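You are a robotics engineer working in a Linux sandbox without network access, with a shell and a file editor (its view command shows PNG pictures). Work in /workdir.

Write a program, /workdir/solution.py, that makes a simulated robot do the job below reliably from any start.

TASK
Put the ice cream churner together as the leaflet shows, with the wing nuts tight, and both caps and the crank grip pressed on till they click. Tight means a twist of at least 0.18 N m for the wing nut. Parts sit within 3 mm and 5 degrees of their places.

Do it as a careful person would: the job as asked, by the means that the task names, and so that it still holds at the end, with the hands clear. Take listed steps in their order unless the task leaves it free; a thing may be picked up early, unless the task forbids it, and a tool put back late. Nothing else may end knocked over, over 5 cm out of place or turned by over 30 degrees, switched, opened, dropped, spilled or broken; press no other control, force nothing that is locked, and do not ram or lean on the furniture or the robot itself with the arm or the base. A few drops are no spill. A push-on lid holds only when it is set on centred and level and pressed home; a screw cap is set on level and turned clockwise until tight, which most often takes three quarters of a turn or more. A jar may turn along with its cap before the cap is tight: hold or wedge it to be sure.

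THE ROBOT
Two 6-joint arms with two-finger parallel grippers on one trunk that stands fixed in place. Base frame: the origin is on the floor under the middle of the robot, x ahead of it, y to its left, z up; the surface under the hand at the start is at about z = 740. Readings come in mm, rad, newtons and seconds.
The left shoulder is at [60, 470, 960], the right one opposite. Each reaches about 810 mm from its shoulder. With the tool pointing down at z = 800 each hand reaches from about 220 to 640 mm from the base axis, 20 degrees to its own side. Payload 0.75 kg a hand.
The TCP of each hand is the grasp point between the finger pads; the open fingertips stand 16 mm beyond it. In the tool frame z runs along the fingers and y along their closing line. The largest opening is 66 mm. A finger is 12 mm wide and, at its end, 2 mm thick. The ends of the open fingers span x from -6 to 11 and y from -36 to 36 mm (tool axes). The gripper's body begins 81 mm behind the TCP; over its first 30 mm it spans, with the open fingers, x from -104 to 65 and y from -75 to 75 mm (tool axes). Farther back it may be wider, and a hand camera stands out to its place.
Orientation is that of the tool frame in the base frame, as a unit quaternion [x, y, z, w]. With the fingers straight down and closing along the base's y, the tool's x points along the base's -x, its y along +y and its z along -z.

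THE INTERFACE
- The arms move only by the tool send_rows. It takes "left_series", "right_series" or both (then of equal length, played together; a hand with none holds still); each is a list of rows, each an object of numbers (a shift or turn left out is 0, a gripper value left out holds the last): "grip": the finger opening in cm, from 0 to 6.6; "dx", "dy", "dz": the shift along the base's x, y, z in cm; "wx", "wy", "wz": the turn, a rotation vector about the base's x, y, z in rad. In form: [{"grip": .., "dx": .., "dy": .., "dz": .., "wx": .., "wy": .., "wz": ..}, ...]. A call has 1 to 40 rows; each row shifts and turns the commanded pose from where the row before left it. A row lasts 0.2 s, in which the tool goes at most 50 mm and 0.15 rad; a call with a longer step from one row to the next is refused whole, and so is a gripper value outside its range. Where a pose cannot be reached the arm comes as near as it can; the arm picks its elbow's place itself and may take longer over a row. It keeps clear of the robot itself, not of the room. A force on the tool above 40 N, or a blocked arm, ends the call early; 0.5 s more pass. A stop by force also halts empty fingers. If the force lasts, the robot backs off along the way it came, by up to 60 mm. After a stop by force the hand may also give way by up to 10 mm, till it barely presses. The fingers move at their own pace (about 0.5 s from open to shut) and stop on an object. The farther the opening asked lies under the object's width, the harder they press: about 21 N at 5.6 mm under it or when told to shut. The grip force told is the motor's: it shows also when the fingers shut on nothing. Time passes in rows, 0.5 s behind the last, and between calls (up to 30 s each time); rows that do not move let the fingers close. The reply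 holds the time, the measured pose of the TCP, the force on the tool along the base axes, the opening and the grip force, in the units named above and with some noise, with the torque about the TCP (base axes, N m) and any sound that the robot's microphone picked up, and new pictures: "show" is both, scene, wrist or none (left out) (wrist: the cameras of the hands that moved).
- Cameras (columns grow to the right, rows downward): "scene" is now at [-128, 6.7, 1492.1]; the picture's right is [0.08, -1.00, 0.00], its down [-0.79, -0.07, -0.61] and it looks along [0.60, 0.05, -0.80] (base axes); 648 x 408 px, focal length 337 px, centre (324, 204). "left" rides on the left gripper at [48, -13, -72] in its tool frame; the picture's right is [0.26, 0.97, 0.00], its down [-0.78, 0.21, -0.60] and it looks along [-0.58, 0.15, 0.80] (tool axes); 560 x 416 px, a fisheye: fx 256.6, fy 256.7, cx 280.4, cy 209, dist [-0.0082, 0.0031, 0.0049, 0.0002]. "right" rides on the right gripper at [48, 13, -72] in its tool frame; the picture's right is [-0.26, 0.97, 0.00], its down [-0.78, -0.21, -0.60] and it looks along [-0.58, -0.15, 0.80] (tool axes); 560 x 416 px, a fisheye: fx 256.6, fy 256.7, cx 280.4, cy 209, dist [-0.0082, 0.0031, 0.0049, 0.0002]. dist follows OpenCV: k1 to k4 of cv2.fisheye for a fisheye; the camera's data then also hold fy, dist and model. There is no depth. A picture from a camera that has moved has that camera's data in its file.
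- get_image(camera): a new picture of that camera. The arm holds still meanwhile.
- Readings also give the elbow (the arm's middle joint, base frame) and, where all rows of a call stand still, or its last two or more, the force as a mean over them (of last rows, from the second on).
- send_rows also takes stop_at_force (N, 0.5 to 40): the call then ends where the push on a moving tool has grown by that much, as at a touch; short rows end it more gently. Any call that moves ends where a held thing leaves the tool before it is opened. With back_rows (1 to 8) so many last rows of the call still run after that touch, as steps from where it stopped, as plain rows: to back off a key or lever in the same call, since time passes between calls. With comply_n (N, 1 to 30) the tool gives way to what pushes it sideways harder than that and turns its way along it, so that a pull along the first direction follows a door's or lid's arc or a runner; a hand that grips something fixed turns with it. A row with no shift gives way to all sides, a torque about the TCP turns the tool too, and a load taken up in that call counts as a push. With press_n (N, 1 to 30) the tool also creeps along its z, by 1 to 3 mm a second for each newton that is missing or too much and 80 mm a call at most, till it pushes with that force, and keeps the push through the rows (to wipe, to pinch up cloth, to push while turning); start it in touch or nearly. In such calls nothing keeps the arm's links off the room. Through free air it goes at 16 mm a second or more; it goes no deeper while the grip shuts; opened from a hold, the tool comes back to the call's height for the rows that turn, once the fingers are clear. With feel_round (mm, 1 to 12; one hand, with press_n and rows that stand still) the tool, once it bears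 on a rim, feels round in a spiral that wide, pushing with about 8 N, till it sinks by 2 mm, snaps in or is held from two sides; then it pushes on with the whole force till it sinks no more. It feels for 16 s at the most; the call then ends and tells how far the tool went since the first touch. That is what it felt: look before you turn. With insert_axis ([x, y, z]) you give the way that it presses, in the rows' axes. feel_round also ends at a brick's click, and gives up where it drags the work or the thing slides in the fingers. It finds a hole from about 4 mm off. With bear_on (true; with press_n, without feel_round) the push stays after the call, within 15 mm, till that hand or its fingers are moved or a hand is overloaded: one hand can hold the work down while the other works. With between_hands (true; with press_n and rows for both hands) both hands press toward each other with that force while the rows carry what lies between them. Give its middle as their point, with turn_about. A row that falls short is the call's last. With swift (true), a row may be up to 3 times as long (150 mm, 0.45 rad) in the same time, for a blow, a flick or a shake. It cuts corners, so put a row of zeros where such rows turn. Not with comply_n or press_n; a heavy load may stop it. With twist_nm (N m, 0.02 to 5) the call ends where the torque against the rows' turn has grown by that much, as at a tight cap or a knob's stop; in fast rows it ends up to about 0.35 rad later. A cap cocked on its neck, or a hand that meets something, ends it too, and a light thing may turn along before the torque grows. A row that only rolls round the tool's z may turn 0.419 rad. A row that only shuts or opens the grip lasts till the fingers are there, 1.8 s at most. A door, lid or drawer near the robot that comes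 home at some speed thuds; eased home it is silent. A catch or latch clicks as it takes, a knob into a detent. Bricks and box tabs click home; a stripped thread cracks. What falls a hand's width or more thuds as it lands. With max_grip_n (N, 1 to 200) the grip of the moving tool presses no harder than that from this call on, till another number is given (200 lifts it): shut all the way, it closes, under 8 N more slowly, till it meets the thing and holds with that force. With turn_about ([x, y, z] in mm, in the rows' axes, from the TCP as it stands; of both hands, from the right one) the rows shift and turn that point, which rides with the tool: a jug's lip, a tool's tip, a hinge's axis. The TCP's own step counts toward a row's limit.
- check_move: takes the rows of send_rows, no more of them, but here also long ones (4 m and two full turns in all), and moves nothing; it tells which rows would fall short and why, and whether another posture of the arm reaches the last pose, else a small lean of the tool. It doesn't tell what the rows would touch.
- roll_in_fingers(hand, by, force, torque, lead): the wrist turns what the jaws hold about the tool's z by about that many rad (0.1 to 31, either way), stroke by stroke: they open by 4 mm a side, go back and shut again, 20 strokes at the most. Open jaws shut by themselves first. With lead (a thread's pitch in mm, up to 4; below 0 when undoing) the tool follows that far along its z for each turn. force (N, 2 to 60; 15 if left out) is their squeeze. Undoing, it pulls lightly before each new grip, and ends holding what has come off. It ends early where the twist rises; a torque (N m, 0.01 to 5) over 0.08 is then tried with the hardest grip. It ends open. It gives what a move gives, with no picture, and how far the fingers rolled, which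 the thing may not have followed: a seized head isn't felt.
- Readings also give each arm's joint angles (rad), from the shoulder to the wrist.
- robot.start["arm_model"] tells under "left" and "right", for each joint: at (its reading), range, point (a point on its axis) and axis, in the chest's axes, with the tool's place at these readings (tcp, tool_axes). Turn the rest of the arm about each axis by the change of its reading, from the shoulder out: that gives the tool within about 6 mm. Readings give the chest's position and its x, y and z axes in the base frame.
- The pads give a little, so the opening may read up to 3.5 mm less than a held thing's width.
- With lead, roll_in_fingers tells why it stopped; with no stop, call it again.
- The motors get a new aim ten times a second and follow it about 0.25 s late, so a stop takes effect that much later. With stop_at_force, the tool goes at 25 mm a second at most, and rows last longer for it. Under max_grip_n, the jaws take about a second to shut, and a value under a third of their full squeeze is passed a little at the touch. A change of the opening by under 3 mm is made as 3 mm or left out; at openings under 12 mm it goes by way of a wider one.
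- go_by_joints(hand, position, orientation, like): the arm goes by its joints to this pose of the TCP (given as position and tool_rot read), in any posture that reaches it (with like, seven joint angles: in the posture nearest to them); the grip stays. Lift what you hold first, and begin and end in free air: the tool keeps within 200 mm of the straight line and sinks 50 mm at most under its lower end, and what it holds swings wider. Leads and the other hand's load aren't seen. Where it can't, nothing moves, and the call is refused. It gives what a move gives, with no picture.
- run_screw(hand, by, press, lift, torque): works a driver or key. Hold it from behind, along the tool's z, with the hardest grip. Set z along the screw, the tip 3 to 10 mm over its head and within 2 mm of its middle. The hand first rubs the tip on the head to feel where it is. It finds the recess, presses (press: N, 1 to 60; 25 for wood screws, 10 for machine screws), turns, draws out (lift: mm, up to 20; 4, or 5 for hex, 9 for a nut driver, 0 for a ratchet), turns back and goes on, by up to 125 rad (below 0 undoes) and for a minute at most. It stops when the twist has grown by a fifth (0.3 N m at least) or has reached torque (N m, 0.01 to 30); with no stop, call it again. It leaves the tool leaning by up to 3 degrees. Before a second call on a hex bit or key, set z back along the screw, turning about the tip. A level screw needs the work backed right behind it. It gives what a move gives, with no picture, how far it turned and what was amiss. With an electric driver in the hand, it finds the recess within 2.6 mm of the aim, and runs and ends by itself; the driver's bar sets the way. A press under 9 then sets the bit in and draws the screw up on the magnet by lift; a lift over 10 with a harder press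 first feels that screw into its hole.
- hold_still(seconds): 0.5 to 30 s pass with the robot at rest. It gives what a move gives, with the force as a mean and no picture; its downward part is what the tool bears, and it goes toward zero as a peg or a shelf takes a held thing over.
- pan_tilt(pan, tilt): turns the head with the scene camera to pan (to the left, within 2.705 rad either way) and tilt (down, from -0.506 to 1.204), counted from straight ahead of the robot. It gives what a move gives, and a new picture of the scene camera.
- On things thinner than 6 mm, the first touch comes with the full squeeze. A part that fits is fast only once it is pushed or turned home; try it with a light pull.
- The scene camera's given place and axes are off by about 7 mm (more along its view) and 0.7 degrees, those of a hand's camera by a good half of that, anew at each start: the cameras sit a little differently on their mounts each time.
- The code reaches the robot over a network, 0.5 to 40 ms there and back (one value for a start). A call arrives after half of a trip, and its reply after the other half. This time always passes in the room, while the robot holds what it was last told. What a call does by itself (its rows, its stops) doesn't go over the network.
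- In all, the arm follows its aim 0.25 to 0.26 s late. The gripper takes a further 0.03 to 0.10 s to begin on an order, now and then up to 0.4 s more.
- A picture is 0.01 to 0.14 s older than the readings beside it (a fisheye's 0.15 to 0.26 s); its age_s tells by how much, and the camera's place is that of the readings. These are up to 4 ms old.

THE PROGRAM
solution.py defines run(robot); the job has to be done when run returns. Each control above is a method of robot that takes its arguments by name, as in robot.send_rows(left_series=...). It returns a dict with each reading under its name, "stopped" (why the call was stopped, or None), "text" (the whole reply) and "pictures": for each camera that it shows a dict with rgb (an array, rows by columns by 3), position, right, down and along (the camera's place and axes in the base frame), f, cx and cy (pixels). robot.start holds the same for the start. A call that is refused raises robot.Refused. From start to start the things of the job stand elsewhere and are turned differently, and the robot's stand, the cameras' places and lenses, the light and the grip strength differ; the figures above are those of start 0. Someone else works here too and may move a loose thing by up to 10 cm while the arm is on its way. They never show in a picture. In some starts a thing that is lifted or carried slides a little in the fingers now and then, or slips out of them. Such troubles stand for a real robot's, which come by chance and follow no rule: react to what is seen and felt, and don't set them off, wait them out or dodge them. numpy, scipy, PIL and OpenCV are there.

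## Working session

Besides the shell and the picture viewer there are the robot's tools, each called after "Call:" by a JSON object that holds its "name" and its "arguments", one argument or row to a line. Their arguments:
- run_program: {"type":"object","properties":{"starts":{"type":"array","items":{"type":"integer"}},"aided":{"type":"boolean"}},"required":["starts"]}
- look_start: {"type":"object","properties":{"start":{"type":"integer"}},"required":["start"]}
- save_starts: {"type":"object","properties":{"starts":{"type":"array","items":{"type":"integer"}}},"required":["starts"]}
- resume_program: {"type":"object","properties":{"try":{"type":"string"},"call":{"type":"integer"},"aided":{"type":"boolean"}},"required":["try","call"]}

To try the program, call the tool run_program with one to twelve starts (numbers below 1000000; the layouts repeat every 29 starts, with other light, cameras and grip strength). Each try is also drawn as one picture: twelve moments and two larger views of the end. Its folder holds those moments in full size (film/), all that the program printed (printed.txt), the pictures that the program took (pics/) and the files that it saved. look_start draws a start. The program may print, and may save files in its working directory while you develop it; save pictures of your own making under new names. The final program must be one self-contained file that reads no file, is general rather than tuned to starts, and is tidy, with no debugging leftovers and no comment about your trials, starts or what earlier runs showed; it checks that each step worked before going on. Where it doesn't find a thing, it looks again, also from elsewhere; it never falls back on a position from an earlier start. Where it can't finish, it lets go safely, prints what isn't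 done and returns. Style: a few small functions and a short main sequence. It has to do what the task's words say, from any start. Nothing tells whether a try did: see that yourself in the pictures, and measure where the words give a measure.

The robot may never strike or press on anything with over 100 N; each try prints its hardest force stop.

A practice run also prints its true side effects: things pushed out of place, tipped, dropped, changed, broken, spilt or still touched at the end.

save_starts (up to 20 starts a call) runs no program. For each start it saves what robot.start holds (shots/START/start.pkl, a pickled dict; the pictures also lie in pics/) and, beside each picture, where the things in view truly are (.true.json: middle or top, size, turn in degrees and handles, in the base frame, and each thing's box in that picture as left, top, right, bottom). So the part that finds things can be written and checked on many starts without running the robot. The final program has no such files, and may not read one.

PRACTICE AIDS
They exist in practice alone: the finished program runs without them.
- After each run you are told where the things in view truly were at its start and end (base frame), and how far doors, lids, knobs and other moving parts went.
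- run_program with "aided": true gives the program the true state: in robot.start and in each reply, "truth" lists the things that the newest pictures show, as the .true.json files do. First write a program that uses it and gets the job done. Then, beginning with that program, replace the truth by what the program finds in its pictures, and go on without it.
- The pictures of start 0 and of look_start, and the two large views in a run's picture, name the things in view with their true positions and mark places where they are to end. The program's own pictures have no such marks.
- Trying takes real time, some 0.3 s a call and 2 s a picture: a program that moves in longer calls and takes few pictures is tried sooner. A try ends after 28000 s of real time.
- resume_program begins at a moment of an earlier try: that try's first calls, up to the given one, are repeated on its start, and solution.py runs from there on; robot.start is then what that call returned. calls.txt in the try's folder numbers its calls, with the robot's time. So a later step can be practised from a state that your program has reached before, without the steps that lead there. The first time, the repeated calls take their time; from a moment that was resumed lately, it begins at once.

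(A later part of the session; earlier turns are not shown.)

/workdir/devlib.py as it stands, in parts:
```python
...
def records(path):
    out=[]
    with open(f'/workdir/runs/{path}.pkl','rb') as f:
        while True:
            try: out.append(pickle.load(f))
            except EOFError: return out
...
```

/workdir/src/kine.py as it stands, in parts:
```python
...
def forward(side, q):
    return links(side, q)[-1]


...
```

```bash
cd /workdir && ls runs/037_start2 | head -50; cut -c1-200 runs/037_start2/printed.txt | head -330
```

```text
calls.txt
film
film.png
pics
printed.txt
s.state
s0.state
s1.state
s2.state
s3.state
s4.state
s5.state
s6.state
s7.state
sends.pkl
solution.py
views.pkl
saved s call 39
things [('tub', 0.47), ('pack', 0.49), ('pack', 0.5), ('pack', 0.49), ('pack', 0.47), ('large gear', 0.57), ('lid', 0.58), ('bridge', 0.56), ('can', 0.45), ('dasher', 0.41), ('small gear', 0.58), ('gr
site [370. -80.] 2.42 ['small gear', 'grip', 'nut']
carry 39 small gear right 28.44 [328.2  -18.23 750.  ]
  see 43 small gear 0.74 [-1.46  0.39  0.71  0.01  0.04 -0.06]
  shut 17.7 19 [0.22 0.3  1.59] 25.3
  hold 51 0.69 [-0.03  0.34  0.76 -0.1   0.57 -0.07] 17.7
  hold 54 0.72 [ 0.05 -0.04 -0.14 -0.12  0.03 -0.08] 17.7
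  see 61 small gear 0.74 [ 0.16  0.09  0.27  0.   -0.01  0.  ]
site [370. -80.] 2.42 ['grip', 'nut']
carry 61 grip right 30.16 [ 447.61 -147.69  749.5 ]
  see 64 grip 0.79 [-0.48  0.92 -0.31 -0.    0.01 -0.3 ]
  shut 17.7 19 [0.88 0.25 0.22] 24.8
  hold 72 0.83 [ 0.76  0.04  0.44 -0.64  2.    0.2 ] 17.7
  hold 75 0.89 [ 0.19  0.32  0.04  0.61 -0.46  1.71] 17.7
  see 84 grip 0.78 [-0.19  0.27  0.18 -0.01  0.02 -0.  ]
site [370. -80.] 2.42 ['nut']
carry 84 nut right 32.6 [ 361.72 -152.7   746.55]
  see 88 nut 0.8 [-0.41  0.23  1.41 -0.79 -0.22  0.16]
  shut 33.1 34 [-0.38  0.1   1.86] 5.4
  hold 94 0.79 [ 1.62  0.44 -0.32 -2.91  9.94 -0.06] 33.1
  hold 96 0.78 [-0.14 -0.06  0.59 -1.04 -0.05  0.47] 33.1
  see 103 nut 0.64 [-0.42 -0.53  0.21 -0.89  0.63  0.91]
site [370. -80.] 2.42 []
drag 10 0 0.29
  see 107 tub 0.45 [ 0.78  0.33  0.21 -0.02 -0.02 -0.06]
  shut 7.4 9 [ 0.32  0.26 -1.13] 24.4
  dragged [ 3.18  3.66 -4.89  0.01  0.    0.01]
  see 118 tub 0.43 [ 4.81 -1.37  0.85 -0.08  0.    0.07]
site [378.39 -77.42] 2.43 []
carry 118 pack left 1.03 [566.62 585.97 789.5 ]
  see 121 pack 0.65 [ 1.63  0.47 -0.24 -0.03 -0.09  0.49]
  shut 21.6 21 [ 0.14 -0.04 -1.77] 24.3
  hold 127 0.65 [ 1.81 -0.42  1.1  -0.23 -1.44  0.05] 21.6
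  hold 129 0.68 [-0.17  0.14  0.26  0.09 -0.07 -0.26] 21.6
  hold 131 0.66 [ 1.73 -0.64 -0.19 -0.31 -0.92  0.31] 21.6
  churner 0.48 [-1.18  0.51  0.16 -0.01 -0.   -0.49] 1
  see 131 tub 0.49 [ 0.16  0.01  0.93 -0.07  0.   -0.03]
  over 82 [-0.05  0.84 81.6  -0.14  0.21 -0.22]
  sink 72 [-0.2  -0.22 72.17  0.01 -0.08  0.16] [-2.7, 6.9, -4.3]
  sink 51 [-1.28 -1.36 50.94 -0.21  0.1  -0.08] [4.5, -7.8, -0.7]
  sink -0.5 [-0.89 -1.14  0.72 -0.04 -0.01 -0.26] [-2.5, 5.2, -3.0]
  hold 140 0.68 [ 0.22 -2.45  2.17 -1.61  0.03  0.19] 21.6
  home [-0.59 -3.55  2.97 -1.62  0.02 -0.01]
  churner 0.49 [-0.46  0.37  0.27 -0.02 -0.    0.45] 1
  see 144 pack 0.72 [-0.46  0.21  1.15 -0.02  0.01 -0.33]
saved s0 call 144
real 426 s
carry 144 pack left 1.1 [616.68 427.42 789.5 ]
  see 147 pack 0.62 [ 0.95  0.18 -0.82 -0.04 -0.03 -0.67]
  shut 21.6 21 [-0.46  0.78  0.02] 24.7
  hold 156 0.67 [ 0.14  0.35 -0.25  0.04 -0.55  0.19] 21.6
  hold 159 0.63 [-0.01 -0.37 -0.24 -0.03  0.   -0.38] 21.6
  hold 161 0.65 [ 2.61 -1.32  1.81 -0.86 -1.59  0.07] 21.6
  hold 163 0.68 [-0.33 -0.04 -0.38 -0.28  0.2   0.23] 21.6
  churner 0.49 [-0.22 -0.21 -0.04 -0.01  0.    0.04] 1
  see 163 tub 0.49 [ 0.   -0.02 -0.09 -0.03  0.01 -0.02]
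  over 82 [ 0.22  0.41 79.69  0.24  0.02 -0.38]
  sink 72 [ 0.99 -0.27 74.01  0.01 -0.13 -0.15] [-2.6, 3.9, -2.4]
  sink 51 [ 1.03 -2.22 54.06 -0.45 -0.26 -0.29] [4.5, -9.8, -0.7]
  push [ 0.18  2.94 47.63  0.7   0.19  0.12]
  sink -0.5 [ 0.15 -0.54  1.54 -0.2   0.01 -0.15] [-2.5, 4.3, -1.4]
  hold 173 0.69 [ 1.47 -1.37  1.38 -0.91 -0.9   0.23] 21.6
  home [ 1.39 -1.65  2.88 -1.02 -0.87  0.06]
  churner 0.37 [ 0.01  0.2   0.28 -0.   -0.01 -0.27] 2
  see 177 pack 0.72 [-0.34 -0.09  1.56  0.02  0.04  1.44]
saved s1 call 177
real 489 s
carry 177 pack left 1.21 [547.89 322.1  789.5 ]
  see 181 pack 0.71 [ 0.05 -0.28 -0.35  0.01 -0.01 -0.49]
  shut 21.9 21 [-0.02  0.56  1.  ] 24.6
  hold 189 0.71 [ 1.08 -1.91  1.01 -1.08 -0.97 -0.4 ] 21.6
  hold 192 0.7 [-0.12 -0.91  0.12 -0.49  0.13  0.16] 21.6
  hold 194 0.75 [-1.35 -0.24  1.05 -0.27  0.83 -0.12] 21.6
  churner 0.51 [-0.27  0.18 -0.05 -0.01  0.02  0.25] 1
  see 194 tub 0.5 [-0.25  0.03  0.3  -0.01  0.09  0.05]
  over 82 [ 0.09 -0.12 80.4   0.18 -0.16 -0.05]
  sink 72 [-3.49  1.68 67.67  0.49  0.43 -0.25] [-7.0, 7.1, -4.1]
  sink 51 [-1.68 -0.31 51.93  0.19 -0.05 -0.38] [3.9, -2.9, -0.2]
  sink -0.5 [-2.02 -0.34  3.04  0.05 -0.04 -0.43] [-9.1, 10.4, -2.5]
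  push [-0.5  -0.55  2.48  0.24 -0.12 -0.32]
  hold 201 0.75 [ 0.43  0.53  0.51  0.03 -0.22 -0.41] 21.6
  home [-0.43 -0.18  2.05  0.24 -0.4  -0.72]
  churner 0.43 [ 1.04 -0.12  0.16 -0.    0.01 -0.39] 2
  see 205 pack 0.77 [ 0.65  0.51  1.69 -0.    0.01 -0.13]
saved s2 call 205
real 556 s
carry 205 pack left 6.37 [703.51 323.18 789.5 ]
  see 208 pack 0.6 [ 1.67  0.11  0.64  0.05 -0.   -0.1 ]
  shut 21.6 21 [-0.17 -0.77  1.  ] 25.1
  hold 216 0.56 [-0.62 -0.09  1.33  1.09 -0.31  0.44] 21.6
  hold 218 0.48 [ 0.06  0.33 -0.13  0.1  -0.03  0.06] 21.6
  see 225 pack 0.48 [ 0.11  0.57  0.97  0.08  0.05 -0.21]
carry 225 pack right 1.06 [431.73  88.98 790.39]
  see 230 pack 0.52 [-0.42 -0.26 -0.42 -0.05  0.   -0.11]
  shut 21.6 21 [-0.5  -1.95 -3.29] 25.3
  hold 239 0.6 [-0.08 -1.37  0.89  0.45  0.24  0.94] 21.6
  hold 241 0.66 [-0.18  0.03  0.09 -0.03 -0.15  0.11] 21.6
  hold 243 0.63 [-0.18  0.1  -0.12  0.27  0.89  0.2 ] 21.6
  hold 245 0.65 [ 0.17 -0.07 -0.06 -0.18 -0.62 -0.13] 21.6
  churner 0.58 [ 1.1  -0.6   0.11  0.   -0.    0.03] 1
  see 245 tub 0.61 [-0.19  0.19  0.99  0.06  0.05  0.06]
  over 82 [ 0.2   0.79 82.4   0.27  0.08  0.06]
  sink 72 [ 0.61 -1.21 73.4  -0.01  0.01 -0.11] [-2.1, -3.5, -2.4]
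  sink 51 [ 0.49 -0.53 52.98  0.13  0.01 -0.12] [0.3, 0.6, -1.3]
  sink -0.5 [ 0.89  0.99  0.4   0.22 -0.08  0.07] [0.2, 3.1, -2.2]
  hold 252 0.55 [-0.85  0.11  0.17  0.19  0.87 -0.01] 21.6
  home [0.01 1.2  0.58 0.42 0.79 0.08]
  churner 0.51 [ 0.52  0.9  -0.12 -0.01  0.02 -0.16] 1
  see 256 pack 0.56 [ 0.88 -0.17  0.2  -0.01  0.02  1.27]
saved s3 call 256
real 649 s
carry 256 can left 0.69 [459.52 526.22 797.5 ]
  see 260 can 0.41 [ 1.43  1.73 -0.57 -0.   -0.01 -0.  ]
  shut 3.0 2 [ 0.08 -0.14  0.45] 25.1
  hold 268 0.51 [ 1.1   2.83 -0.47  0.74 -0.66 -0.12] 2.8
  hold 272 0.5 [ 3.87 -3.3  -1.08 -1.59 -1.99 -1.8 ] 2.8
  hold 274 0.49 [-0.4  -1.06 -0.14 -0.42  0.18 -0.8 ] 2.8
  hold 276 0.52 [ 0.51  0.69  0.36  0.33 -0.26 -0.37] 2.8
  churner 0.52 [-1.74 -0.49  0.24 -0.01  0.01  0.09] 1
  see 276 tub 0.48 [ 0.01 -0.15  0.54 -0.02  0.07 -0.07]
  over 100 [-0.5  -0.2  99.68  0.04  0.16 -0.01]
  sink 90 [-1.64  1.9  83.56  0.62  0.41  0.05] [-3.2, 5.2, -5.5]
  sink -0.5 [-0.82 -0.67  0.49 -0.01 -0.01 -0.04] [-2.5, 3.8, -1.7]
  hold 283 0.52 [ 0.38 -0.27  0.19 -0.2  -0.18 -0.15] 2.8
  home [-0.4  -1.1   0.71 -0.25 -0.17 -0.19]
  churner 0.48 [-0.14  0.24  0.19 -0.01  0.01  0.04] 2
  see 287 can 0.39 [-0.03 -0.85 -0.61 -0.02  0.01  0.  ]
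saved s4 call 287
real 733 s
carry 287 dasher left 0.91 [345.96 198.71 826.  ]
  see 290 dasher 0.53 [-0.68 -2.93  0.38  0.05 -0.03 -0.18]
  shut 8.5 10 [-0.52 -0.46  0.52] 24.9
  hold 299 0.48 [ 0.03  1.38  2.06  0.07 -0.41  0.29] 8.5
  hold 301 0.48 [-0.41 -0.38 -1.32 -0.02  0.44  0.43] 8.5
  hold 303 0.53 [-0.38  0.04  0.52 -0.03  0.09  0.  ] 8.5
  churner 0.49 [ 1.18  0.4   0.37 -0.02 -0.01 -0.59] 1
  see 303 can 0.51 [ 0.12  0.52  0.03  0.01 -0.02  0.  ]
  over 114 [  0.79  -0.38 113.5   -0.05  -0.     0.29]
  sink 104 [  0.7   -1.01 103.86  -0.02   0.01   0.07] [3.5, -6.2, 1.4]
  sink -0.5 [ 2.17 -3.8   2.74 -0.43 -0.33 -0.09] [1.0, -3.0, 1.6]
  push [ 0.56 -0.24  2.87 -0.02 -0.07  0.  ]
  hold 311 0.46 [-1.91  0.79  0.39  0.33  0.93  0.63] 8.5
  home [-0.5   0.67  3.33  0.35  0.68  0.65]
  sink -0.5 [ 1.93 -1.89  3.29 -0.39 -0.14  0.11] [3.1, -3.6, 0.4]
  push [ 0.76  0.31  3.13 -0.01  0.06  0.07]
  hold 314 0.49 [-1.18  0.9  -0.4   0.54  0.65  0.91] 8.5
  home [-0.35  1.25  2.75  0.52  0.72  1.14]
  churner 0.39 [ 1.3  -0.23 -0.02 -0.    0.01 -0.1 ] 2
  see 318 dasher 0.49 [-0.29  0.92  0.47  0.01  0.01  1.41]
saved s5 call 318
real 813 s
carry 318 lid left 0.83 [371.48 338.89 753.  ]
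  see 321 lid 0.53 [ 1.22  0.42  0.61  0.01  0.02 -0.  ]
Trying again: stopped in row 8 (left hand): the force on the tool passed its limit at 40 N (the readings are from after the stop); the commanded pose is now the measured one. @ 326
  churner 0.5 [-1.72 -0.42  0.17  0.01 -0.02  0.78] 1
stock [('large gear', 0.57), ('lid', 0.57), ('bridge', 0.63), ('small gear', 0.59), ('grip', 0.54), ('white cap', 0.52), ('black cap', 0.44), ('nut', 0.65), ('nut', 0.59)]
  found rest 0.59 [ 597.05 -144.43  746.25] 0.0
carry 367 lid left 0.83 [366.28 342.88 753.61]
  see 370 lid 0.52 [ 1.3   0.89  0.08 -0.04  0.02 -0.  ]
  shut 24.6 25.4 [ 0.26  0.43 -2.26] 24.8
  hold 377 0.53 [-0.48  0.19 -0.04  0.05 -0.14  0.26] 24.6
  hold 380 0.51 [-0.25  0.56 -0.4   1.68  0.84 -0.17] 24.6
  hold 382 0.46 [ 0.1  -0.05  0.   -0.01 -0.2  -0.1 ] 24.6
  hold 384 0.48 [ 0.01 -0.14  0.17 -0.58 -0.46  0.94] 24.6
  churner 0.41 [ 0.41  0.17  0.68 -0.04 -0.02 -1.06] 2
  see 384 can 0.44 [ 0.65  0.73  1.78 -0.06 -0.02  0.  ]
  over 70 [-0.57 -0.11 68.97  0.08  0.14  0.07]
  sink 60 [-1.05  0.05 59.75  0.08  0.11 -0.21] [3.0, -5.5, 1.3]
  sink 30 [-2.52 -0.12 29.78  0.09  0.36 -0.43] [-4.8, 8.1, -2.2]
  sink 0 [-0.8  -1.11  3.02 -0.15 -0.1  -0.37] [-1.5, 3.6, -0.4]
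  push [-1.55  0.18  0.05  0.4   0.21 -0.16]
  sink -0.5 [-1.93 -0.3   0.11  0.24  0.33 -0.2 ] [-1.2, 2.7, -0.3]
  hold 394 0.49 [ 0.09 -0.04  0.33 -0.45 -0.31  0.22] 24.6
  home [-1.85 -0.43  0.44 -0.22  0.01  0.01]
  churner 0.35 [-1.61 -0.23  0.23 -0.02  0.   -1.4 ] 2
  see 398 lid 0.6 [-0.27  0.33  0.67 -0.09  0.02  0.  ]
saved s6 call 398
real 1012 s
carry 398 bridge right 0.61 [ 598.35 -176.51  773.45]
  see 402 bridge 0.72 [ 1.53 -0.24 -0.85 -0.07  0.03  0.1 ]
  shut 29.4 30 [-0.88 -0.96 -0.7 ] 25.4
  hold 411 0.73 [ 0.05 -0.9  -0.11 -0.12  0.04 -0.15] 29.7
  hold 413 0.71 [-0.05  0.09 -0.19  0.1  -0.28 -0.09] 29.7
  hold 415 0.6 [ 0.19 -0.21  0.18 -0.54  0.78  0.06] 29.7
  hold 417 0.64 [ 0.04  0.08 -0.11  0.42 -0.48  0.05] 29.7
  churner 0.41 [ 1.69  0.31  0.03  0.01 -0.01  2.66] 2
  see 417 tub 0.53 [-0.05 -0.1   0.34  0.01  0.05  0.04]
  over 42 [-1.13 -0.2  39.64 -0.37  0.48 -0.13]
  sink 32 [ 1.13  1.33 35.64  0.25 -0.28  0.04] [0.7, -0.2, -0.8]
  push [-2.55 -3.29 28.37 -0.94  0.7  -0.06]
  sink 10 [ 0.91  0.99 10.32  0.16 -0.25  0.05] [5.4, 6.0, -1.1]
  sink 1 [-0.29 -0.05  2.5   0.28 -0.19  0.02] [-1.4, -1.1, -2.5]
  sink -0.5 [ 0.23  0.68  2.71  0.43 -0.34  0.03] [-3.5, -4.0, -2.1]
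  push [-0.17 -0.38  0.39 -0.33  0.08  0.05]
  hold 428 0.69 [ 0.06  0.22 -0.43  0.4  -0.53 -0.12] 29.7
  home [-0.13 -0.18  0.07  0.05 -0.43 -0.07]
  churner 0.44 [-1.14 -0.26 -0.38  0.    0.01  0.03] 2
  see 432 bridge 0.49 [ 0.82  0.07 -1.11  0.99 -0.67  0.04]
saved s7 call 432
real 1090 s
carry 432 nut right 0.71 [ 363.82 -246.13  750.93]
  see 435 nut 0.69 [ 0.58  0.65 -0.11 -0.04 -0.21  0.61]
  shut 12.7 14 [ 0.63  0.4  -0.53] 25.1
  hold 444 0.73 [ 0.54 -0.12 -0.58  0.39 -0.24 -0.43] 12.7
  hold 447 0.64 [ 0.02 -0.33  0.25 -1.01  0.22 -0.05] 12.7
  hold 449 0.7 [ 0.05  0.19 -0.19  0.81 -0.3   0.03] 12.7
  hold 451 0.69 [ 0.09  0.06  0.22  0.18 -0.03  0.1 ] 12.7
  churner 0.45 [-1.03  0.23  0.26  0.04  0.04  0.02] 2
  see 451 bridge 0.35 [ 0.36 -0.34  0.64 -0.69  0.43 -0.36]
Trying again: the bridge is not where it was. @ 451
  churner 0.42 [ 1.83 -0.28  0.95 -0.03 -0.04 -0.05] 4
stock [('large gear', 0.68), ('small gear', 0.65), ('grip', 0.68), ('white cap', 0.55), ('black cap', 0.5), ('nut', 0.66), ('nut', 0.64), ('rest', 0.67)]
carry 497 nut right 0.71 [ 363.03 -245.65  750.62]
  see 500 nut 0.69 [ 1.13  0.03  0.08 -0.05 -0.07  0.62]
  shut 12.7 14 [ 0.33 -0.46  0.66] 24.7
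  hold 506 0.72 [-0.86 -1.3  -0.31 -0.52  0.77 -0.12] 12.7
  hold 508 0.69 [ 0.03 -0.02  0.   -0.06 -0.08 -0.05] 12.7
  hold 510 0.76 [-0.07 -0.01 -0.08 -0.03  0.32 -0.1 ] 12.7
  hold 512 0.73 [-0.25  0.19  0.4  -0.05  0.32  0.11] 12.7
  churner 0.51 [-0.05 -0.82  0.53 -0.02  0.03 -0.07] 2
  see 512 bridge 0.42 [ 0.72 -0.14 -0.56  0.26  0.82 -0.14]
  over 12 [ 0.19 -0.59 11.31 -0.09  0.24 -0.21]
  hold 518 0.67 [ 0.15  0.21 -1.61  1.39 -2.08 13.85] 12.2
  started [-0.92 -0.24  6.92]
  over 12 [-0.29 -2.05 11.6   0.02  0.11  0.12]
  hold 526 0.68 [-0.93  1.23 -0.45 -0.89  2.37  4.29] 11.7
  started [0.56 0.82 7.53]
  over 12 [-0.22  0.83 11.76  0.21  0.01  0.1 ]
  hold 531 0.44 [ -1.28   2.4   -1.81  19.33  10.2  -13.24] 11.5
  started [-1.32  3.34  8.46]
  over 12 [-0.22  0.28 12.6  -0.11 -0.11  0.01]
  hold 539 0.43 [  1.82  -1.5   -3.91 -10.62  -9.48  -9.11] 11.5
  started [-4.12  4.01  4.31]
  HEARD 541  thud, thud
stops so far: 1, the hardest at 40 N
  churner 0.14 [ 12.   -13.75   0.05  -0.     0.    -3.48] 2
  see 543 nut 0.19 [ 1.86  0.09 -0.05  2.49  1.6   9.68]
Trying again: the nut is not on its stud. @ 549
  churner 0.44 [  53.9  -141.56    0.47   -0.01   -0.03  124.4 ] 4
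stock [('large gear', 0.25), ('small gear', 0.68), ('grip', 0.59), ('white cap', 0.56), ('black cap', 0.6), ('nut', 0.18), ('nut', 0.63), ('rest', 0.57)]
  found large gear 0.6 [ 518.04 -301.77  754.  ] 0.0
  found nut 0.6 [341.61 -58.01 749.7 ] 0.03
carry 589 nut right 0.28 [341.61 -58.01 749.7 ]
  see 593 nut 0.68 [-0.93  1.24  1.59  0.34  1.41 -0.19]
  shut 12.4 14 [-0.34  0.44  0.02] 24.7
  hold 600 0.61 [-0.32 -0.23 -0.18 -0.53  0.47 -0.32] 12.4
  hold 602 0.69 [-0.    0.1   0.11  0.34 -0.08  0.19] 12.4
  hold 604 0.65 [-0.16 -0.17  0.05 -0.43  0.35 -0.01] 12.4
  hold 606 0.7 [-0.33 -0.16  0.49  0.14  0.47 -0.21] 12.4
  churner 0.44 [ 0.97  1.17 -0.14  0.02  0.03  0.37] 2
  see 606 bridge 0.42 [ 1.25 -0.47  1.42  0.77 -1.43 -0.65]
  over 12 [ 0.02  0.39 11.82 -0.07 -0.16  0.24]
  hold 611 0.44 [-1.73 -2.91 -3.63 -7.86  8.89 -1.78] 12.2
  started [-0.26 -5.1   3.72]
  churner 0.51 [-0.37 -2.19 -0.03  0.01 -0.01  0.71] 1
  see 615 nut 0.42 [ 0.12 -0.43  0.19 -0.46  1.42  0.86]
Trying again: the nut is not on its stud. @ 621
  churner 0.44 [-1.51  1.52  0.32 -0.02 -0.01 -1.17] 4
stock [('small gear', 0.6), ('grip', 0.51), ('white cap', 0.57), ('black cap', 0.48), ('nut', 0.6), ('rest', 0.62), ('large gear', 0.53), ('nut', 0.58)]
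carry 661 nut right 0.23 [ 420.17 -307.87  913.6 ]
  see 664 nut 0.69 [ 0.48 -0.52 -0.28 -0.25  0.57  0.5 ]
  shut 12.9 14 [0.89 0.46 0.06] 25.1
Trying again: stopped in row 5 (right hand): the held thing left the tool; the commanded pose is now the measured one. @ 669
  churner 0.44 [-2.48 -1.39  0.13  0.01 -0.   -2.25] 4
stock [('small gear', 0.59), ('grip', 0.69), ('white cap', 0.58), ('black cap', 0.52), ('nut', 0.62), ('rest', 0.65), ('large gear', 0.64), ('nut', 0.62)]
carry 710 nut right 0.23 [ 413.82 -308.05  913.24]
  see 713 nut 0.71 [ 0.9  -1.13  0.29  0.52  0.24 -0.22]
  shut 12.7 14 [ 0.83 -0.36  0.43] 25.2
Trying again: stopped in row 4 (right hand): the held thing left the tool; the commanded pose is now the measured one. @ 719
  churner 0.46 [ -0.24  -0.52   0.35  -0.01  -0.03 179.57] 4
stock [('small gear', 0.63), ('grip', 0.71), ('white cap', 0.55), ('black cap', 0.51), ('nut', 0.62), ('rest', 0.62), ('large gear', 0.67), ('nut', 0.6)]
carry 760 nut right 0.23 [ 413.54 -308.68  913.39]
  see 763 nut 0.7 [ 0.74 -0.89  0.23  0.17 -0.12 -0.66]
  shut 12.7 14 [0.28 0.28 0.42] 25.3
Trying again: stopped in row 5 (right hand): the held thing left the tool; the commanded pose is now the measured one. @ 769
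  churner 0.41 [ -2.04  -0.78   0.05  -0.     0.02 178.05] 4
stock [('small gear', 0.58), ('grip', 0.49), ('white cap', 0.52), ('black cap', 0.48), ('nut', 0.56), ('rest', 0.63), ('large gear', 0.57), ('nut', 0.56)]
carry 810 nut right 0.23 [ 409.05 -309.75  913.81]
  see 813 nut 0.69 [ 0.07 -0.34  0.01 -0.27  0.59 -1.63]
  shut 12.7 14 [-0.15  0.27  0.72] 24.3
Trying again: stopped in row 5 (right hand): the held thing left the tool; the commanded pose is now the measured one. @ 819
GAVE UP (dev limit)
```

```bash
cd /workdir && export OMP_NUM_THREADS=1 OPENBLAS_NUM_THREADS=1 && cat > s.py <<'E'
# s.py RUN FROM TO : the logged sends
from devlib import *
from job import *
for d in records(sys.argv[1]+'/sends'):
    if int(sys.argv[2])<=d['n']<=int(sys.argv[3]):
        print(d['n'],d['side'][0],len(d['aims']),'t %.1f'%d['t'],'aim',np.array(d['aims'][-1]),'q',d['q'],'tcp',forward(d['side'],d['q'])[:3,3],'w',d['w'],d['held'],d['stopped'])
E
python3 s.py 037_start2 512 545; python3 s.py 037_start2 319 327; tail -32 runs/037_start2/printed.txt | cut -c1-250
```

```text
512 r 1 t 1280.9 aim [0.69 0.53 1.14 0.02 1.46 1.43] q [0.69 0.55 1.15 0.02 1.46 1.43] tcp [ 442.89 -147.31  943.79] w [-4.3  -4.6  -1.5   0.06 -0.01  0.03] nut None
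513 r 8 t 1287.8 aim [ 0.68  0.59  1.13  0.04  1.48 -1.61] q [ 0.69  0.59  1.13  0.03  1.48 -1.6 ] tcp [ 440.82 -143.89  930.3 ] w [-0.5  -0.6   0.8  -0.02 -0.06 -0.09] nut None
514 r 8 t 1289.9 aim [ 0.68  0.59  1.13  0.04  1.48 -1.61] q [ 0.69  0.59  1.14  0.03  1.47 -1.6 ] tcp [ 441.73 -144.4   930.59] w [ 0.9   1.4   3.2  -0.14  0.04 -0.08] nut None
515 r 8 t 1292.0 aim [ 0.68  0.59  1.12  0.04  1.48 -1.62] q [ 0.69  0.6   1.13  0.03  1.48 -1.61] tcp [ 442.9  -144.12  929.31] w [-0.5   0.6   1.3  -0.03 -0.07 -0.06] nut None
516 r 4 t 1293.3 aim [ 0.69  0.58  1.14  0.03  1.45 -1.61] q [ 0.69  0.59  1.14  0.03  1.45 -1.61] tcp [ 443.53 -144.39  927.71] w [ 3.8   4.    8.3  -0.2   0.19  0.05] nut None
517 r 8 t 1295.4 aim [0.69 0.58 1.14 0.03 1.45 1.53] q [0.69 0.59 1.15 0.03 1.46 1.52] tcp [ 443.1 -145.4  926.4] w [ 2.4   1.9   8.6  -0.11  0.06  0.15] nut None
518 r 1 t 1296.1 aim [0.69 0.58 1.14 0.03 1.45 1.53] q [0.69 0.59 1.15 0.03 1.45 1.52] tcp [ 443.09 -145.41  926.42] w [ 2.5   2.3   8.   -0.19  0.14  0.13] nut None
519 r 8 t 1298.4 aim [ 0.69  0.58  1.14  0.03  1.45 -1.61] q [ 0.7   0.59  1.15  0.03  1.45 -1.59] tcp [ 440.92 -142.81  926.6 ] w [-7.   -5.6   0.9   0.03 -0.09 -0.08] nut None
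520 r 8 t 1300.7 aim [ 0.69  0.55  1.18  0.02  1.42 -1.36] q [ 0.7   0.56  1.18  0.02  1.41 -1.36] tcp [ 441.19 -143.41  931.2 ] w [-0.3   0.7   2.2  -0.03 -0.06 -0.05] nut None
521 r 8 t 1302.8 aim [ 0.69  0.56  1.17  0.02  1.42 -1.36] q [ 0.7   0.56  1.19  0.02  1.41 -1.36] tcp [ 442.61 -145.5   930.8 ] w [ 0.3   1.2   2.1  -0.1   0.04 -0.08] nut None
522 r 8 t 1304.9 aim [ 0.69  0.56  1.17  0.02  1.42 -1.36] q [ 0.7   0.57  1.17  0.02  1.42 -1.35] tcp [ 442.33 -142.08  930.9 ] w [ 0.5   1.9   3.4  -0.1   0.03 -0.04] nut None
523 r 8 t 1307.0 aim [ 0.69  0.56  1.17  0.02  1.42 -1.36] q [ 0.7   0.56  1.19  0.02  1.41 -1.36] tcp [ 441.89 -145.71  930.78] w [ 0.9   2.1   2.6  -0.12  0.05 -0.06] nut None
524 r 4 t 1308.3 aim [ 0.7   0.55  1.18  0.02  1.39 -1.36] q [ 0.7   0.56  1.19  0.02  1.4  -1.35] tcp [ 443.52 -145.39  928.61] w [-3.5  -3.7   5.3  -0.13  0.04 -0.05] nut None
525 r 8 t 1310.4 aim [0.7  0.55 1.18 0.02 1.39 1.79] q [0.69 0.56 1.2  0.02 1.4  1.77] tcp [ 444.32 -146.2   927.9 ] w [2.1  0.6  7.3  0.06 0.01 0.06] nut None
526 r 1 t 1311.1 aim [0.7  0.55 1.18 0.02 1.39 1.79] q [0.69 0.56 1.2  0.01 1.39 1.78] tcp [ 444.3  -146.19  927.1 ] w [ 1.6  -0.3   5.3  -0.1   0.14  0.11] nut None
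527 r 8 t 1313.3 aim [ 0.7   0.55  1.18  0.02  1.39 -1.36] q [ 0.72  0.56  1.2   0.04  1.4  -1.33] tcp [ 430.92 -132.79  927.69] w [-3.5   3.4   2.1   0.05  0.31 -0.64] nut None
528 r 8 t 1315.4 aim [ 0.69  0.59  1.11  0.04  1.49 -1.29] q [ 0.7   0.6   1.12  0.04  1.48 -1.29] tcp [ 442.19 -141.2   931.79] w [ 0.6   1.3   3.7  -0.04 -0.02 -0.06] nut None
529 r 4 t 1316.8 aim [ 0.69  0.59  1.12  0.03  1.46 -1.29] q [ 0.69  0.59  1.13  0.04  1.47 -1.29] tcp [ 442.62 -141.18  931.51] w [ 4.4   3.2  10.2  -0.09  0.25  0.02] nut None
530 r 8 t 1319.0 aim [0.69 0.59 1.12 0.03 1.46 1.85] q [0.69 0.59 1.13 0.03 1.47 1.84] tcp [ 444.29 -145.8   930.09] w [-4.1  -5.    6.7   0.06  0.06  0.12] nut None
531 r 1 t 1319.7 aim [0.69 0.59 1.12 0.03 1.46 1.85] q [0.69 0.59 1.13 0.03 1.47 1.85] tcp [ 444.51 -145.7   930.2 ] w [-2.3  -3.2   6.8  -0.09  0.21  0.15] nut None
532 r 8 t 1321.9 aim [ 0.69  0.59  1.12  0.03  1.46 -1.29] q [ 0.7   0.59  1.13  0.04  1.45 -1.28] tcp [ 442.82 -135.68  931.4 ] w [-1.8   0.6   3.    0.11 -0.19 -0.05] nut None
533 r 8 t 1324.6 aim [ 0.53  0.59  1.16  0.42  1.47 -1.74] q [ 0.53  0.59  1.18  0.42  1.46 -1.74] tcp [ 446.5  -147.61  934.41] w [-1.   -0.5   2.4  -0.05 -0.03 -0.08] nut None
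534 r 8 t 1326.7 aim [ 0.53  0.59  1.16  0.42  1.47 -1.73] q [ 0.54  0.59  1.18  0.42  1.46 -1.73] tcp [ 444.68 -145.61  935.42] w [-0.7   0.1   2.2  -0.12 -0.05 -0.04] nut None
535 r 8 t 1328.8 aim [ 0.53  0.59  1.16  0.43  1.48 -1.73] q [ 0.53  0.59  1.17  0.42  1.46 -1.74] tcp [ 446.4  -147.3   935.39] w [ 1.6   1.    3.8  -0.11  0.05 -0.04] nut None
536 r 8 t 1330.9 aim [ 0.53  0.59  1.16  0.42  1.48 -1.73] q [ 0.54  0.59  1.17  0.42  1.47 -1.73] tcp [ 445.32 -146.3   936.29] w [ 0.    0.4   1.8  -0.09 -0.07 -0.09] nut None
537 r 4 t 1332.2 aim [ 0.53  0.59  1.17  0.42  1.45 -1.74] q [ 0.53  0.6   1.18  0.42  1.45 -1.74] tcp [ 446.81 -146.21  930.1 ] w [ 5.    3.2   1.4  -0.05  0.15 -0.03] nut None
538 r 8 t 1334.3 aim [0.53 0.59 1.17 0.42 1.45 1.4 ] q [0.53 0.6  1.19 0.42 1.45 1.38] tcp [ 446.12 -148.6   927.79] w [ 7.2   2.5   3.3  -0.08  0.02  0.13] nut None
539 r 1 t 1335.0 aim [0.53 0.59 1.17 0.42 1.45 1.4 ] q [0.53 0.6  1.19 0.42 1.45 1.39] tcp [ 446.05 -148.58  927.81] w [ 7.7   2.7   3.1  -0.07  0.07  0.15] nut None
540 r 2 t 1336.7 aim [0.53 0.59 1.17 0.42 1.45 1.4 ] q [0.53 0.6  1.19 0.42 1.45 1.39] tcp [ 445.94 -148.39  927.8 ] w [-1.4   0.3  -0.9  -0.03 -0.1  -0.02] None None
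541 r 5 t 1338.3 aim [0.53 0.56 1.1  0.42 1.54 1.43] q [0.53 0.58 1.13 0.42 1.54 1.43] tcp [ 444.22 -150.4   956.51] w [-5.7  -3.3  -2.5   0.1  -0.11  0.  ] None None
542 r 2 t 1339.8 aim [0.53 0.56 1.1  0.42 1.54 1.43] q [0.53 0.58 1.13 0.42 1.53 1.43] tcp [ 444.69 -150.    956.6 ] w [ 2.4   1.7   0.5  -0.03  0.11  0.03] None None
543 r 1 t 1340.5 aim [0.53 0.56 1.1  0.42 1.54 1.43] q [0.53 0.58 1.13 0.42 1.53 1.43] tcp [ 444.6  -149.99  956.6 ] w [ 2.3   2.1   1.9  -0.05  0.1  -0.02] None None
545 r 47 t 1351.3 aim [ 0.69  0.55  1.11  0.02  1.49 -1.35] q [ 0.7   0.57  1.13  0.02  1.49 -1.35] tcp [ 441.12 -144.98  942.91] w [-5.8  -4.8  -2.8   0.01 -0.11 -0.05] None None
319 l 2 t 787.9 aim [-1.05  0.62  1.02  0.02  0.96 -0.16] q [-1.05  0.65  1.03  0.02  0.96 -0.17] tcp [375.01 -68.69 958.99] w [ 5.   -6.9   0.1   0.04  0.04 -0.07] None None
320 l 38 t 796.0 aim [-0.68  0.34  2.12  0.61  0.9  -2.25] q [-0.69  0.36  2.13  0.61  0.91 -2.26] tcp [359.61 339.09 805.1 ] w [-2.8   1.6  -0.4  -0.08  0.    0.01] None None
321 l 1 t 796.7 aim [-0.68  0.34  2.12  0.61  0.9  -2.25] q [-0.69  0.36  2.13  0.61  0.91 -2.26] tcp [360.1  339.29 805.3 ] w [-0.6   0.4  -0.3   0.02  0.08 -0.01] None None
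322 l 2 t 798.0 aim [-0.68  0.34  2.12  0.61  0.9  -2.25] q [-0.69  0.36  2.13  0.61  0.9  -2.26] tcp [360.3  338.42 805.  ] w [-0.4   0.5  -0.9  -0.12  0.02  0.04] None None
323 l 4 t 799.3 aim [-0.68  0.41  2.12  0.65  0.85 -2.3 ] q [-0.69  0.41  2.14  0.64  0.85 -2.3 ] tcp [361.01 339.68 785.3 ] w [-2.4   1.    0.2  -0.03  0.01  0.05] None None
324 l 8 t 801.4 aim [-0.68  0.45  2.13  0.67  0.83 -2.34] q [-0.69  0.43  2.13  0.68  0.85 -2.34] tcp [367.7 339.1 783.4] w [-1.5  -2.2  27.6   0.4   0.6   0.15] None None
325 l 8 t 803.5 aim [-0.68  0.46  2.14  0.67  0.82 -2.34] q [-0.68  0.43  2.13  0.67  0.85 -2.33] tcp [365.6  341.01 783.4 ] w [-6.5  -0.9  33.6   0.23  0.69  0.07] None None
327 l 2 t 807.0 aim [-0.69  0.43  2.13  0.68  0.85 -2.33] q [-0.69  0.42  2.13  0.68  0.85 -2.33] tcp [366.5  340.87 784.11] w [-1.6   0.8   0.3  -0.08 -0.07  0.03] None None
  see 606 bridge 0.42 [ 1.25 -0.47  1.42  0.77 -1.43 -0.65]
  over 12 [ 0.02  0.39 11.82 -0.07 -0.16  0.24]
  hold 611 0.44 [-1.73 -2.91 -3.63 -7.86  8.89 -1.78] 12.2
  started [-0.26 -5.1   3.72]
  churner 0.51 [-0.37 -2.19 -0.03  0.01 -0.01  0.71] 1
  see 615 nut 0.42 [ 0.12 -0.43  0.19 -0.46  1.42  0.86]
Trying again: the nut is not on its stud. @ 621
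  churner 0.44 [-1.51  1.52  0.32 -0.02 -0.01 -1.17] 4
stock [('small gear', 0.6), ('grip', 0.51), ('white cap', 0.57), ('black cap', 0.48), ('nut', 0.6), ('rest', 0.62), ('large gear', 0.53), ('nut', 0.58)]
carry 661 nut right 0.23 [ 420.17 -307.87  913.6 ]
  see 664 nut 0.69 [ 0.48 -0.52 -0.28 -0.25  0.57  0.5 ]
  shut 12.9 14 [0.89 0.46 0.06] 25.1
Trying again: stopped in row 5 (right hand): the held thing left the tool; the commanded pose is now the measured one. @ 669
  churner 0.44 [-2.48 -1.39  0.13  0.01 -0.   -2.25] 4
stock [('small gear', 0.59), ('grip', 0.69), ('white cap', 0.58), ('black cap', 0.52), ('nut', 0.62), ('rest', 0.65), ('large gear', 0.64), ('nut', 0.62)]
carry 710 nut right 0.23 [ 413.82 -308.05  913.24]
  see 713 nut 0.71 [ 0.9  -1.13  0.29  0.52  0.24 -0.22]
  shut 12.7 14 [ 0.83 -0.36  0.43] 25.2
Trying again: stopped in row 4 (right hand): the held thing left the tool; the commanded pose is now the measured one. @ 719
  churner 0.46 [ -0.24  -0.52   0.35  -0.01  -0.03 179.57] 4
stock [('small gear', 0.63), ('grip', 0.71), ('white cap', 0.55), ('black cap', 0.51), ('nut', 0.62), ('rest', 0.62), ('large gear', 0.67), ('nut', 0.6)]
carry 760 nut right 0.23 [ 413.54 -308.68  913.39]
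  see 763 nut 0.7 [ 0.74 -0.89  0.23  0.17 -0.12 -0.66]
  shut 12.7 14 [0.28 0.28 0.42] 25.3
Trying again: stopped in row 5 (right hand): the held thing left the tool; the commanded pose is now the measured one. @ 769
  churner 0.41 [ -2.04  -0.78   0.05  -0.     0.02 178.05] 4
stock [('small gear', 0.58), ('grip', 0.49), ('white cap', 0.52), ('black cap', 0.48), ('nut', 0.56), ('rest', 0.63), ('large gear', 0.57), ('nut', 0.56)]
carry 810 nut right 0.23 [ 409.05 -309.75  913.81]
  see 813 nut 0.69 [ 0.07 -0.34  0.01 -0.27  0.59 -1.63]
  shut 12.7 14 [-0.15  0.27  0.72] 24.3
Trying again: stopped in row 5 (right hand): the held thing left the tool; the commanded pose is now the measured one. @ 819
GAVE UP (dev limit)
```

View /workdir/runs/037_start2/film.png

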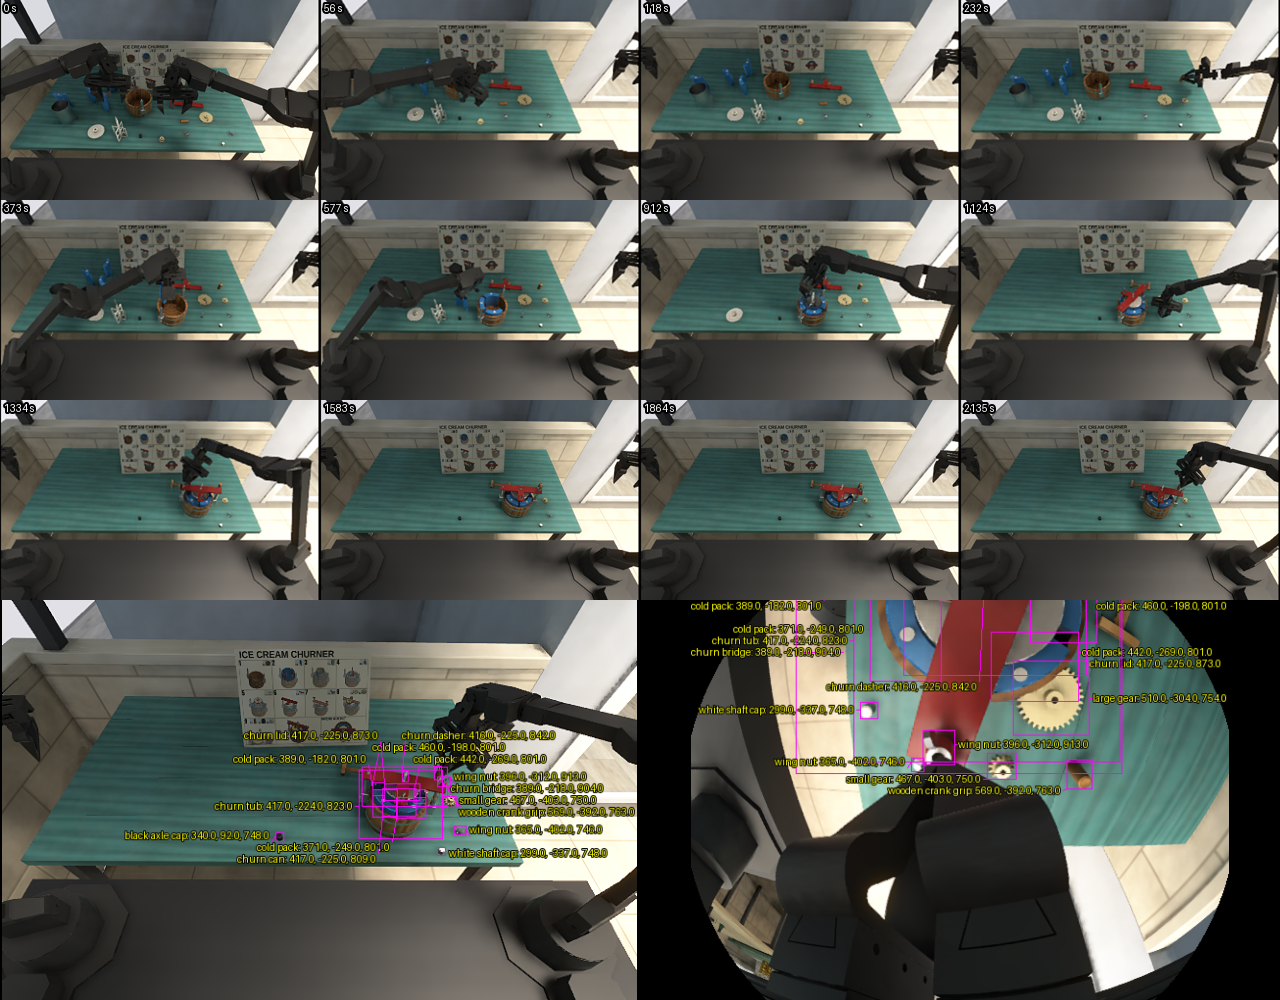

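```bash
cd /workdir && export OMP_NUM_THREADS=1 OPENBLAS_NUM_THREADS=1 && PAD=45 SIZE=420 python3 v.py 037_start2 nut,bridge,tub 512 518 526 606 611 615 && python3 s.py 037_start2 606 622
```

```text
606 r 1 t 1536.6 aim [ 0.4   0.16  1.73  0.02  1.25 -0.77] q [ 0.4   0.18  1.75  0.02  1.24 -0.78] tcp [ 414.87 -313.33  941.08] w [3.7  1.1  0.7  0.01 0.15 0.06] nut None
607 r 8 t 1540.5 aim [ 0.4   0.19  1.77  0.04  1.2  -1.62] q [ 0.4   0.19  1.78  0.04  1.19 -1.62] tcp [ 413.92 -311.82  928.1 ] w [ 1.5   1.3   3.1  -0.08  0.05 -0.07] nut None
608 r 8 t 1542.6 aim [ 0.4   0.19  1.76  0.04  1.2  -1.62] q [ 0.41  0.19  1.78  0.03  1.19 -1.62] tcp [ 414.9  -310.78  929.2 ] w [ 0.8   0.9   3.2   0.07 -0.06 -0.03] nut None
609 r 4 t 1543.9 aim [ 0.4   0.19  1.77  0.03  1.18 -1.61] q [ 0.41  0.19  1.78  0.04  1.18 -1.61] tcp [ 414.99 -310.09  926.5 ] w [-2.   -0.7   7.7  -0.06  0.11  0.07] nut None
610 r 8 t 1546.0 aim [0.4  0.19 1.77 0.03 1.18 1.53] q [0.4  0.19 1.78 0.02 1.18 1.52] tcp [ 416.81 -315.62  925.4 ] w [ 0.6  -2.9   2.6  -0.04  0.09  0.09] nut None
611 r 1 t 1546.7 aim [0.4  0.19 1.77 0.03 1.18 1.53] q [0.4  0.19 1.78 0.02 1.18 1.53] tcp [ 416.81 -316.    924.7 ] w [-1.4  -3.8   5.7  -0.08  0.23  0.1 ] nut None
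612 r 2 t 1548.4 aim [0.4  0.19 1.77 0.03 1.18 1.53] q [0.4  0.19 1.78 0.02 1.18 1.53] tcp [ 416.81 -316.01  924.6 ] w [-0.2   1.2   0.5   0.05 -0.03 -0.06] None None
613 r 5 t 1550.0 aim [0.39 0.15 1.71 0.02 1.28 1.53] q [0.4  0.16 1.73 0.02 1.27 1.53] tcp [ 416.4  -316.32  951.21] w [ 3.8   2.4  -2.    0.01  0.07 -0.08] None None
614 r 2 t 1551.5 aim [0.39 0.15 1.71 0.02 1.28 1.53] q [0.4  0.16 1.73 0.02 1.27 1.53] tcp [ 416.4  -316.42  951.3 ] w [-1.5  -1.2   0.2   0.   -0.05  0.02] None None
615 r 1 t 1552.2 aim [0.39 0.15 1.71 0.02 1.28 1.53] q [0.4  0.16 1.73 0.02 1.27 1.53] tcp [ 416.4  -316.42  951.3 ] w [-1.5  -0.1  -0.5   0.01 -0.08 -0.03] None None
617 r 49 t 1563.3 aim [ 0.4   0.17  1.71  0.02  1.27 -1.58] q [ 0.4   0.19  1.74  0.02  1.26 -1.59] tcp [ 413.9  -314.6   939.61] w [-2.9  -0.3  -1.5  -0.03  0.   -0.01] None None
618 r 2 t 1564.4 aim [ 0.4   0.17  1.71  0.02  1.27 -1.58] q [ 0.4   0.19  1.74  0.02  1.26 -1.58] tcp [ 414.6 -314.7  940.4] w [-2.6  -1.2  -2.8   0.07 -0.11  0.05] None None
619 r 4 t 1565.7 aim [ 0.4   0.19  1.74  0.02  1.22 -1.58] q [ 0.4   0.21  1.76  0.02  1.21 -1.59] tcp [ 417.34 -313.3   926.82] w [5.2  1.4  1.3  0.   0.09 0.06] None None
620 r 8 t 1567.8 aim [ 0.39  0.21  1.77  0.02  1.19 -1.59] q [ 0.4   0.21  1.79  0.02  1.17 -1.59] tcp [ 415.82 -314.21  916.9 ] w [ 0.5   0.3   3.2  -0.01  0.12  0.09] None None
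621 r 2 t 1568.9 aim [ 0.39  0.21  1.77  0.02  1.19 -1.59] q [ 0.38  0.21  1.79  0.02  1.18 -1.6 ] tcp [ 418.41 -324.69  916.  ] w [-1.7  -4.1   5.9  -0.05  0.05  0.01] None None
622 r 2 t 1570.5 aim [ 0.39  0.21  1.77  0.02  1.19 -1.59] q [ 0.38  0.21  1.79  0.02  1.18 -1.59] tcp [ 418.42 -324.7   915.9 ] w [-0.3   0.4   0.4  -0.04 -0.07 -0.01] None None
```

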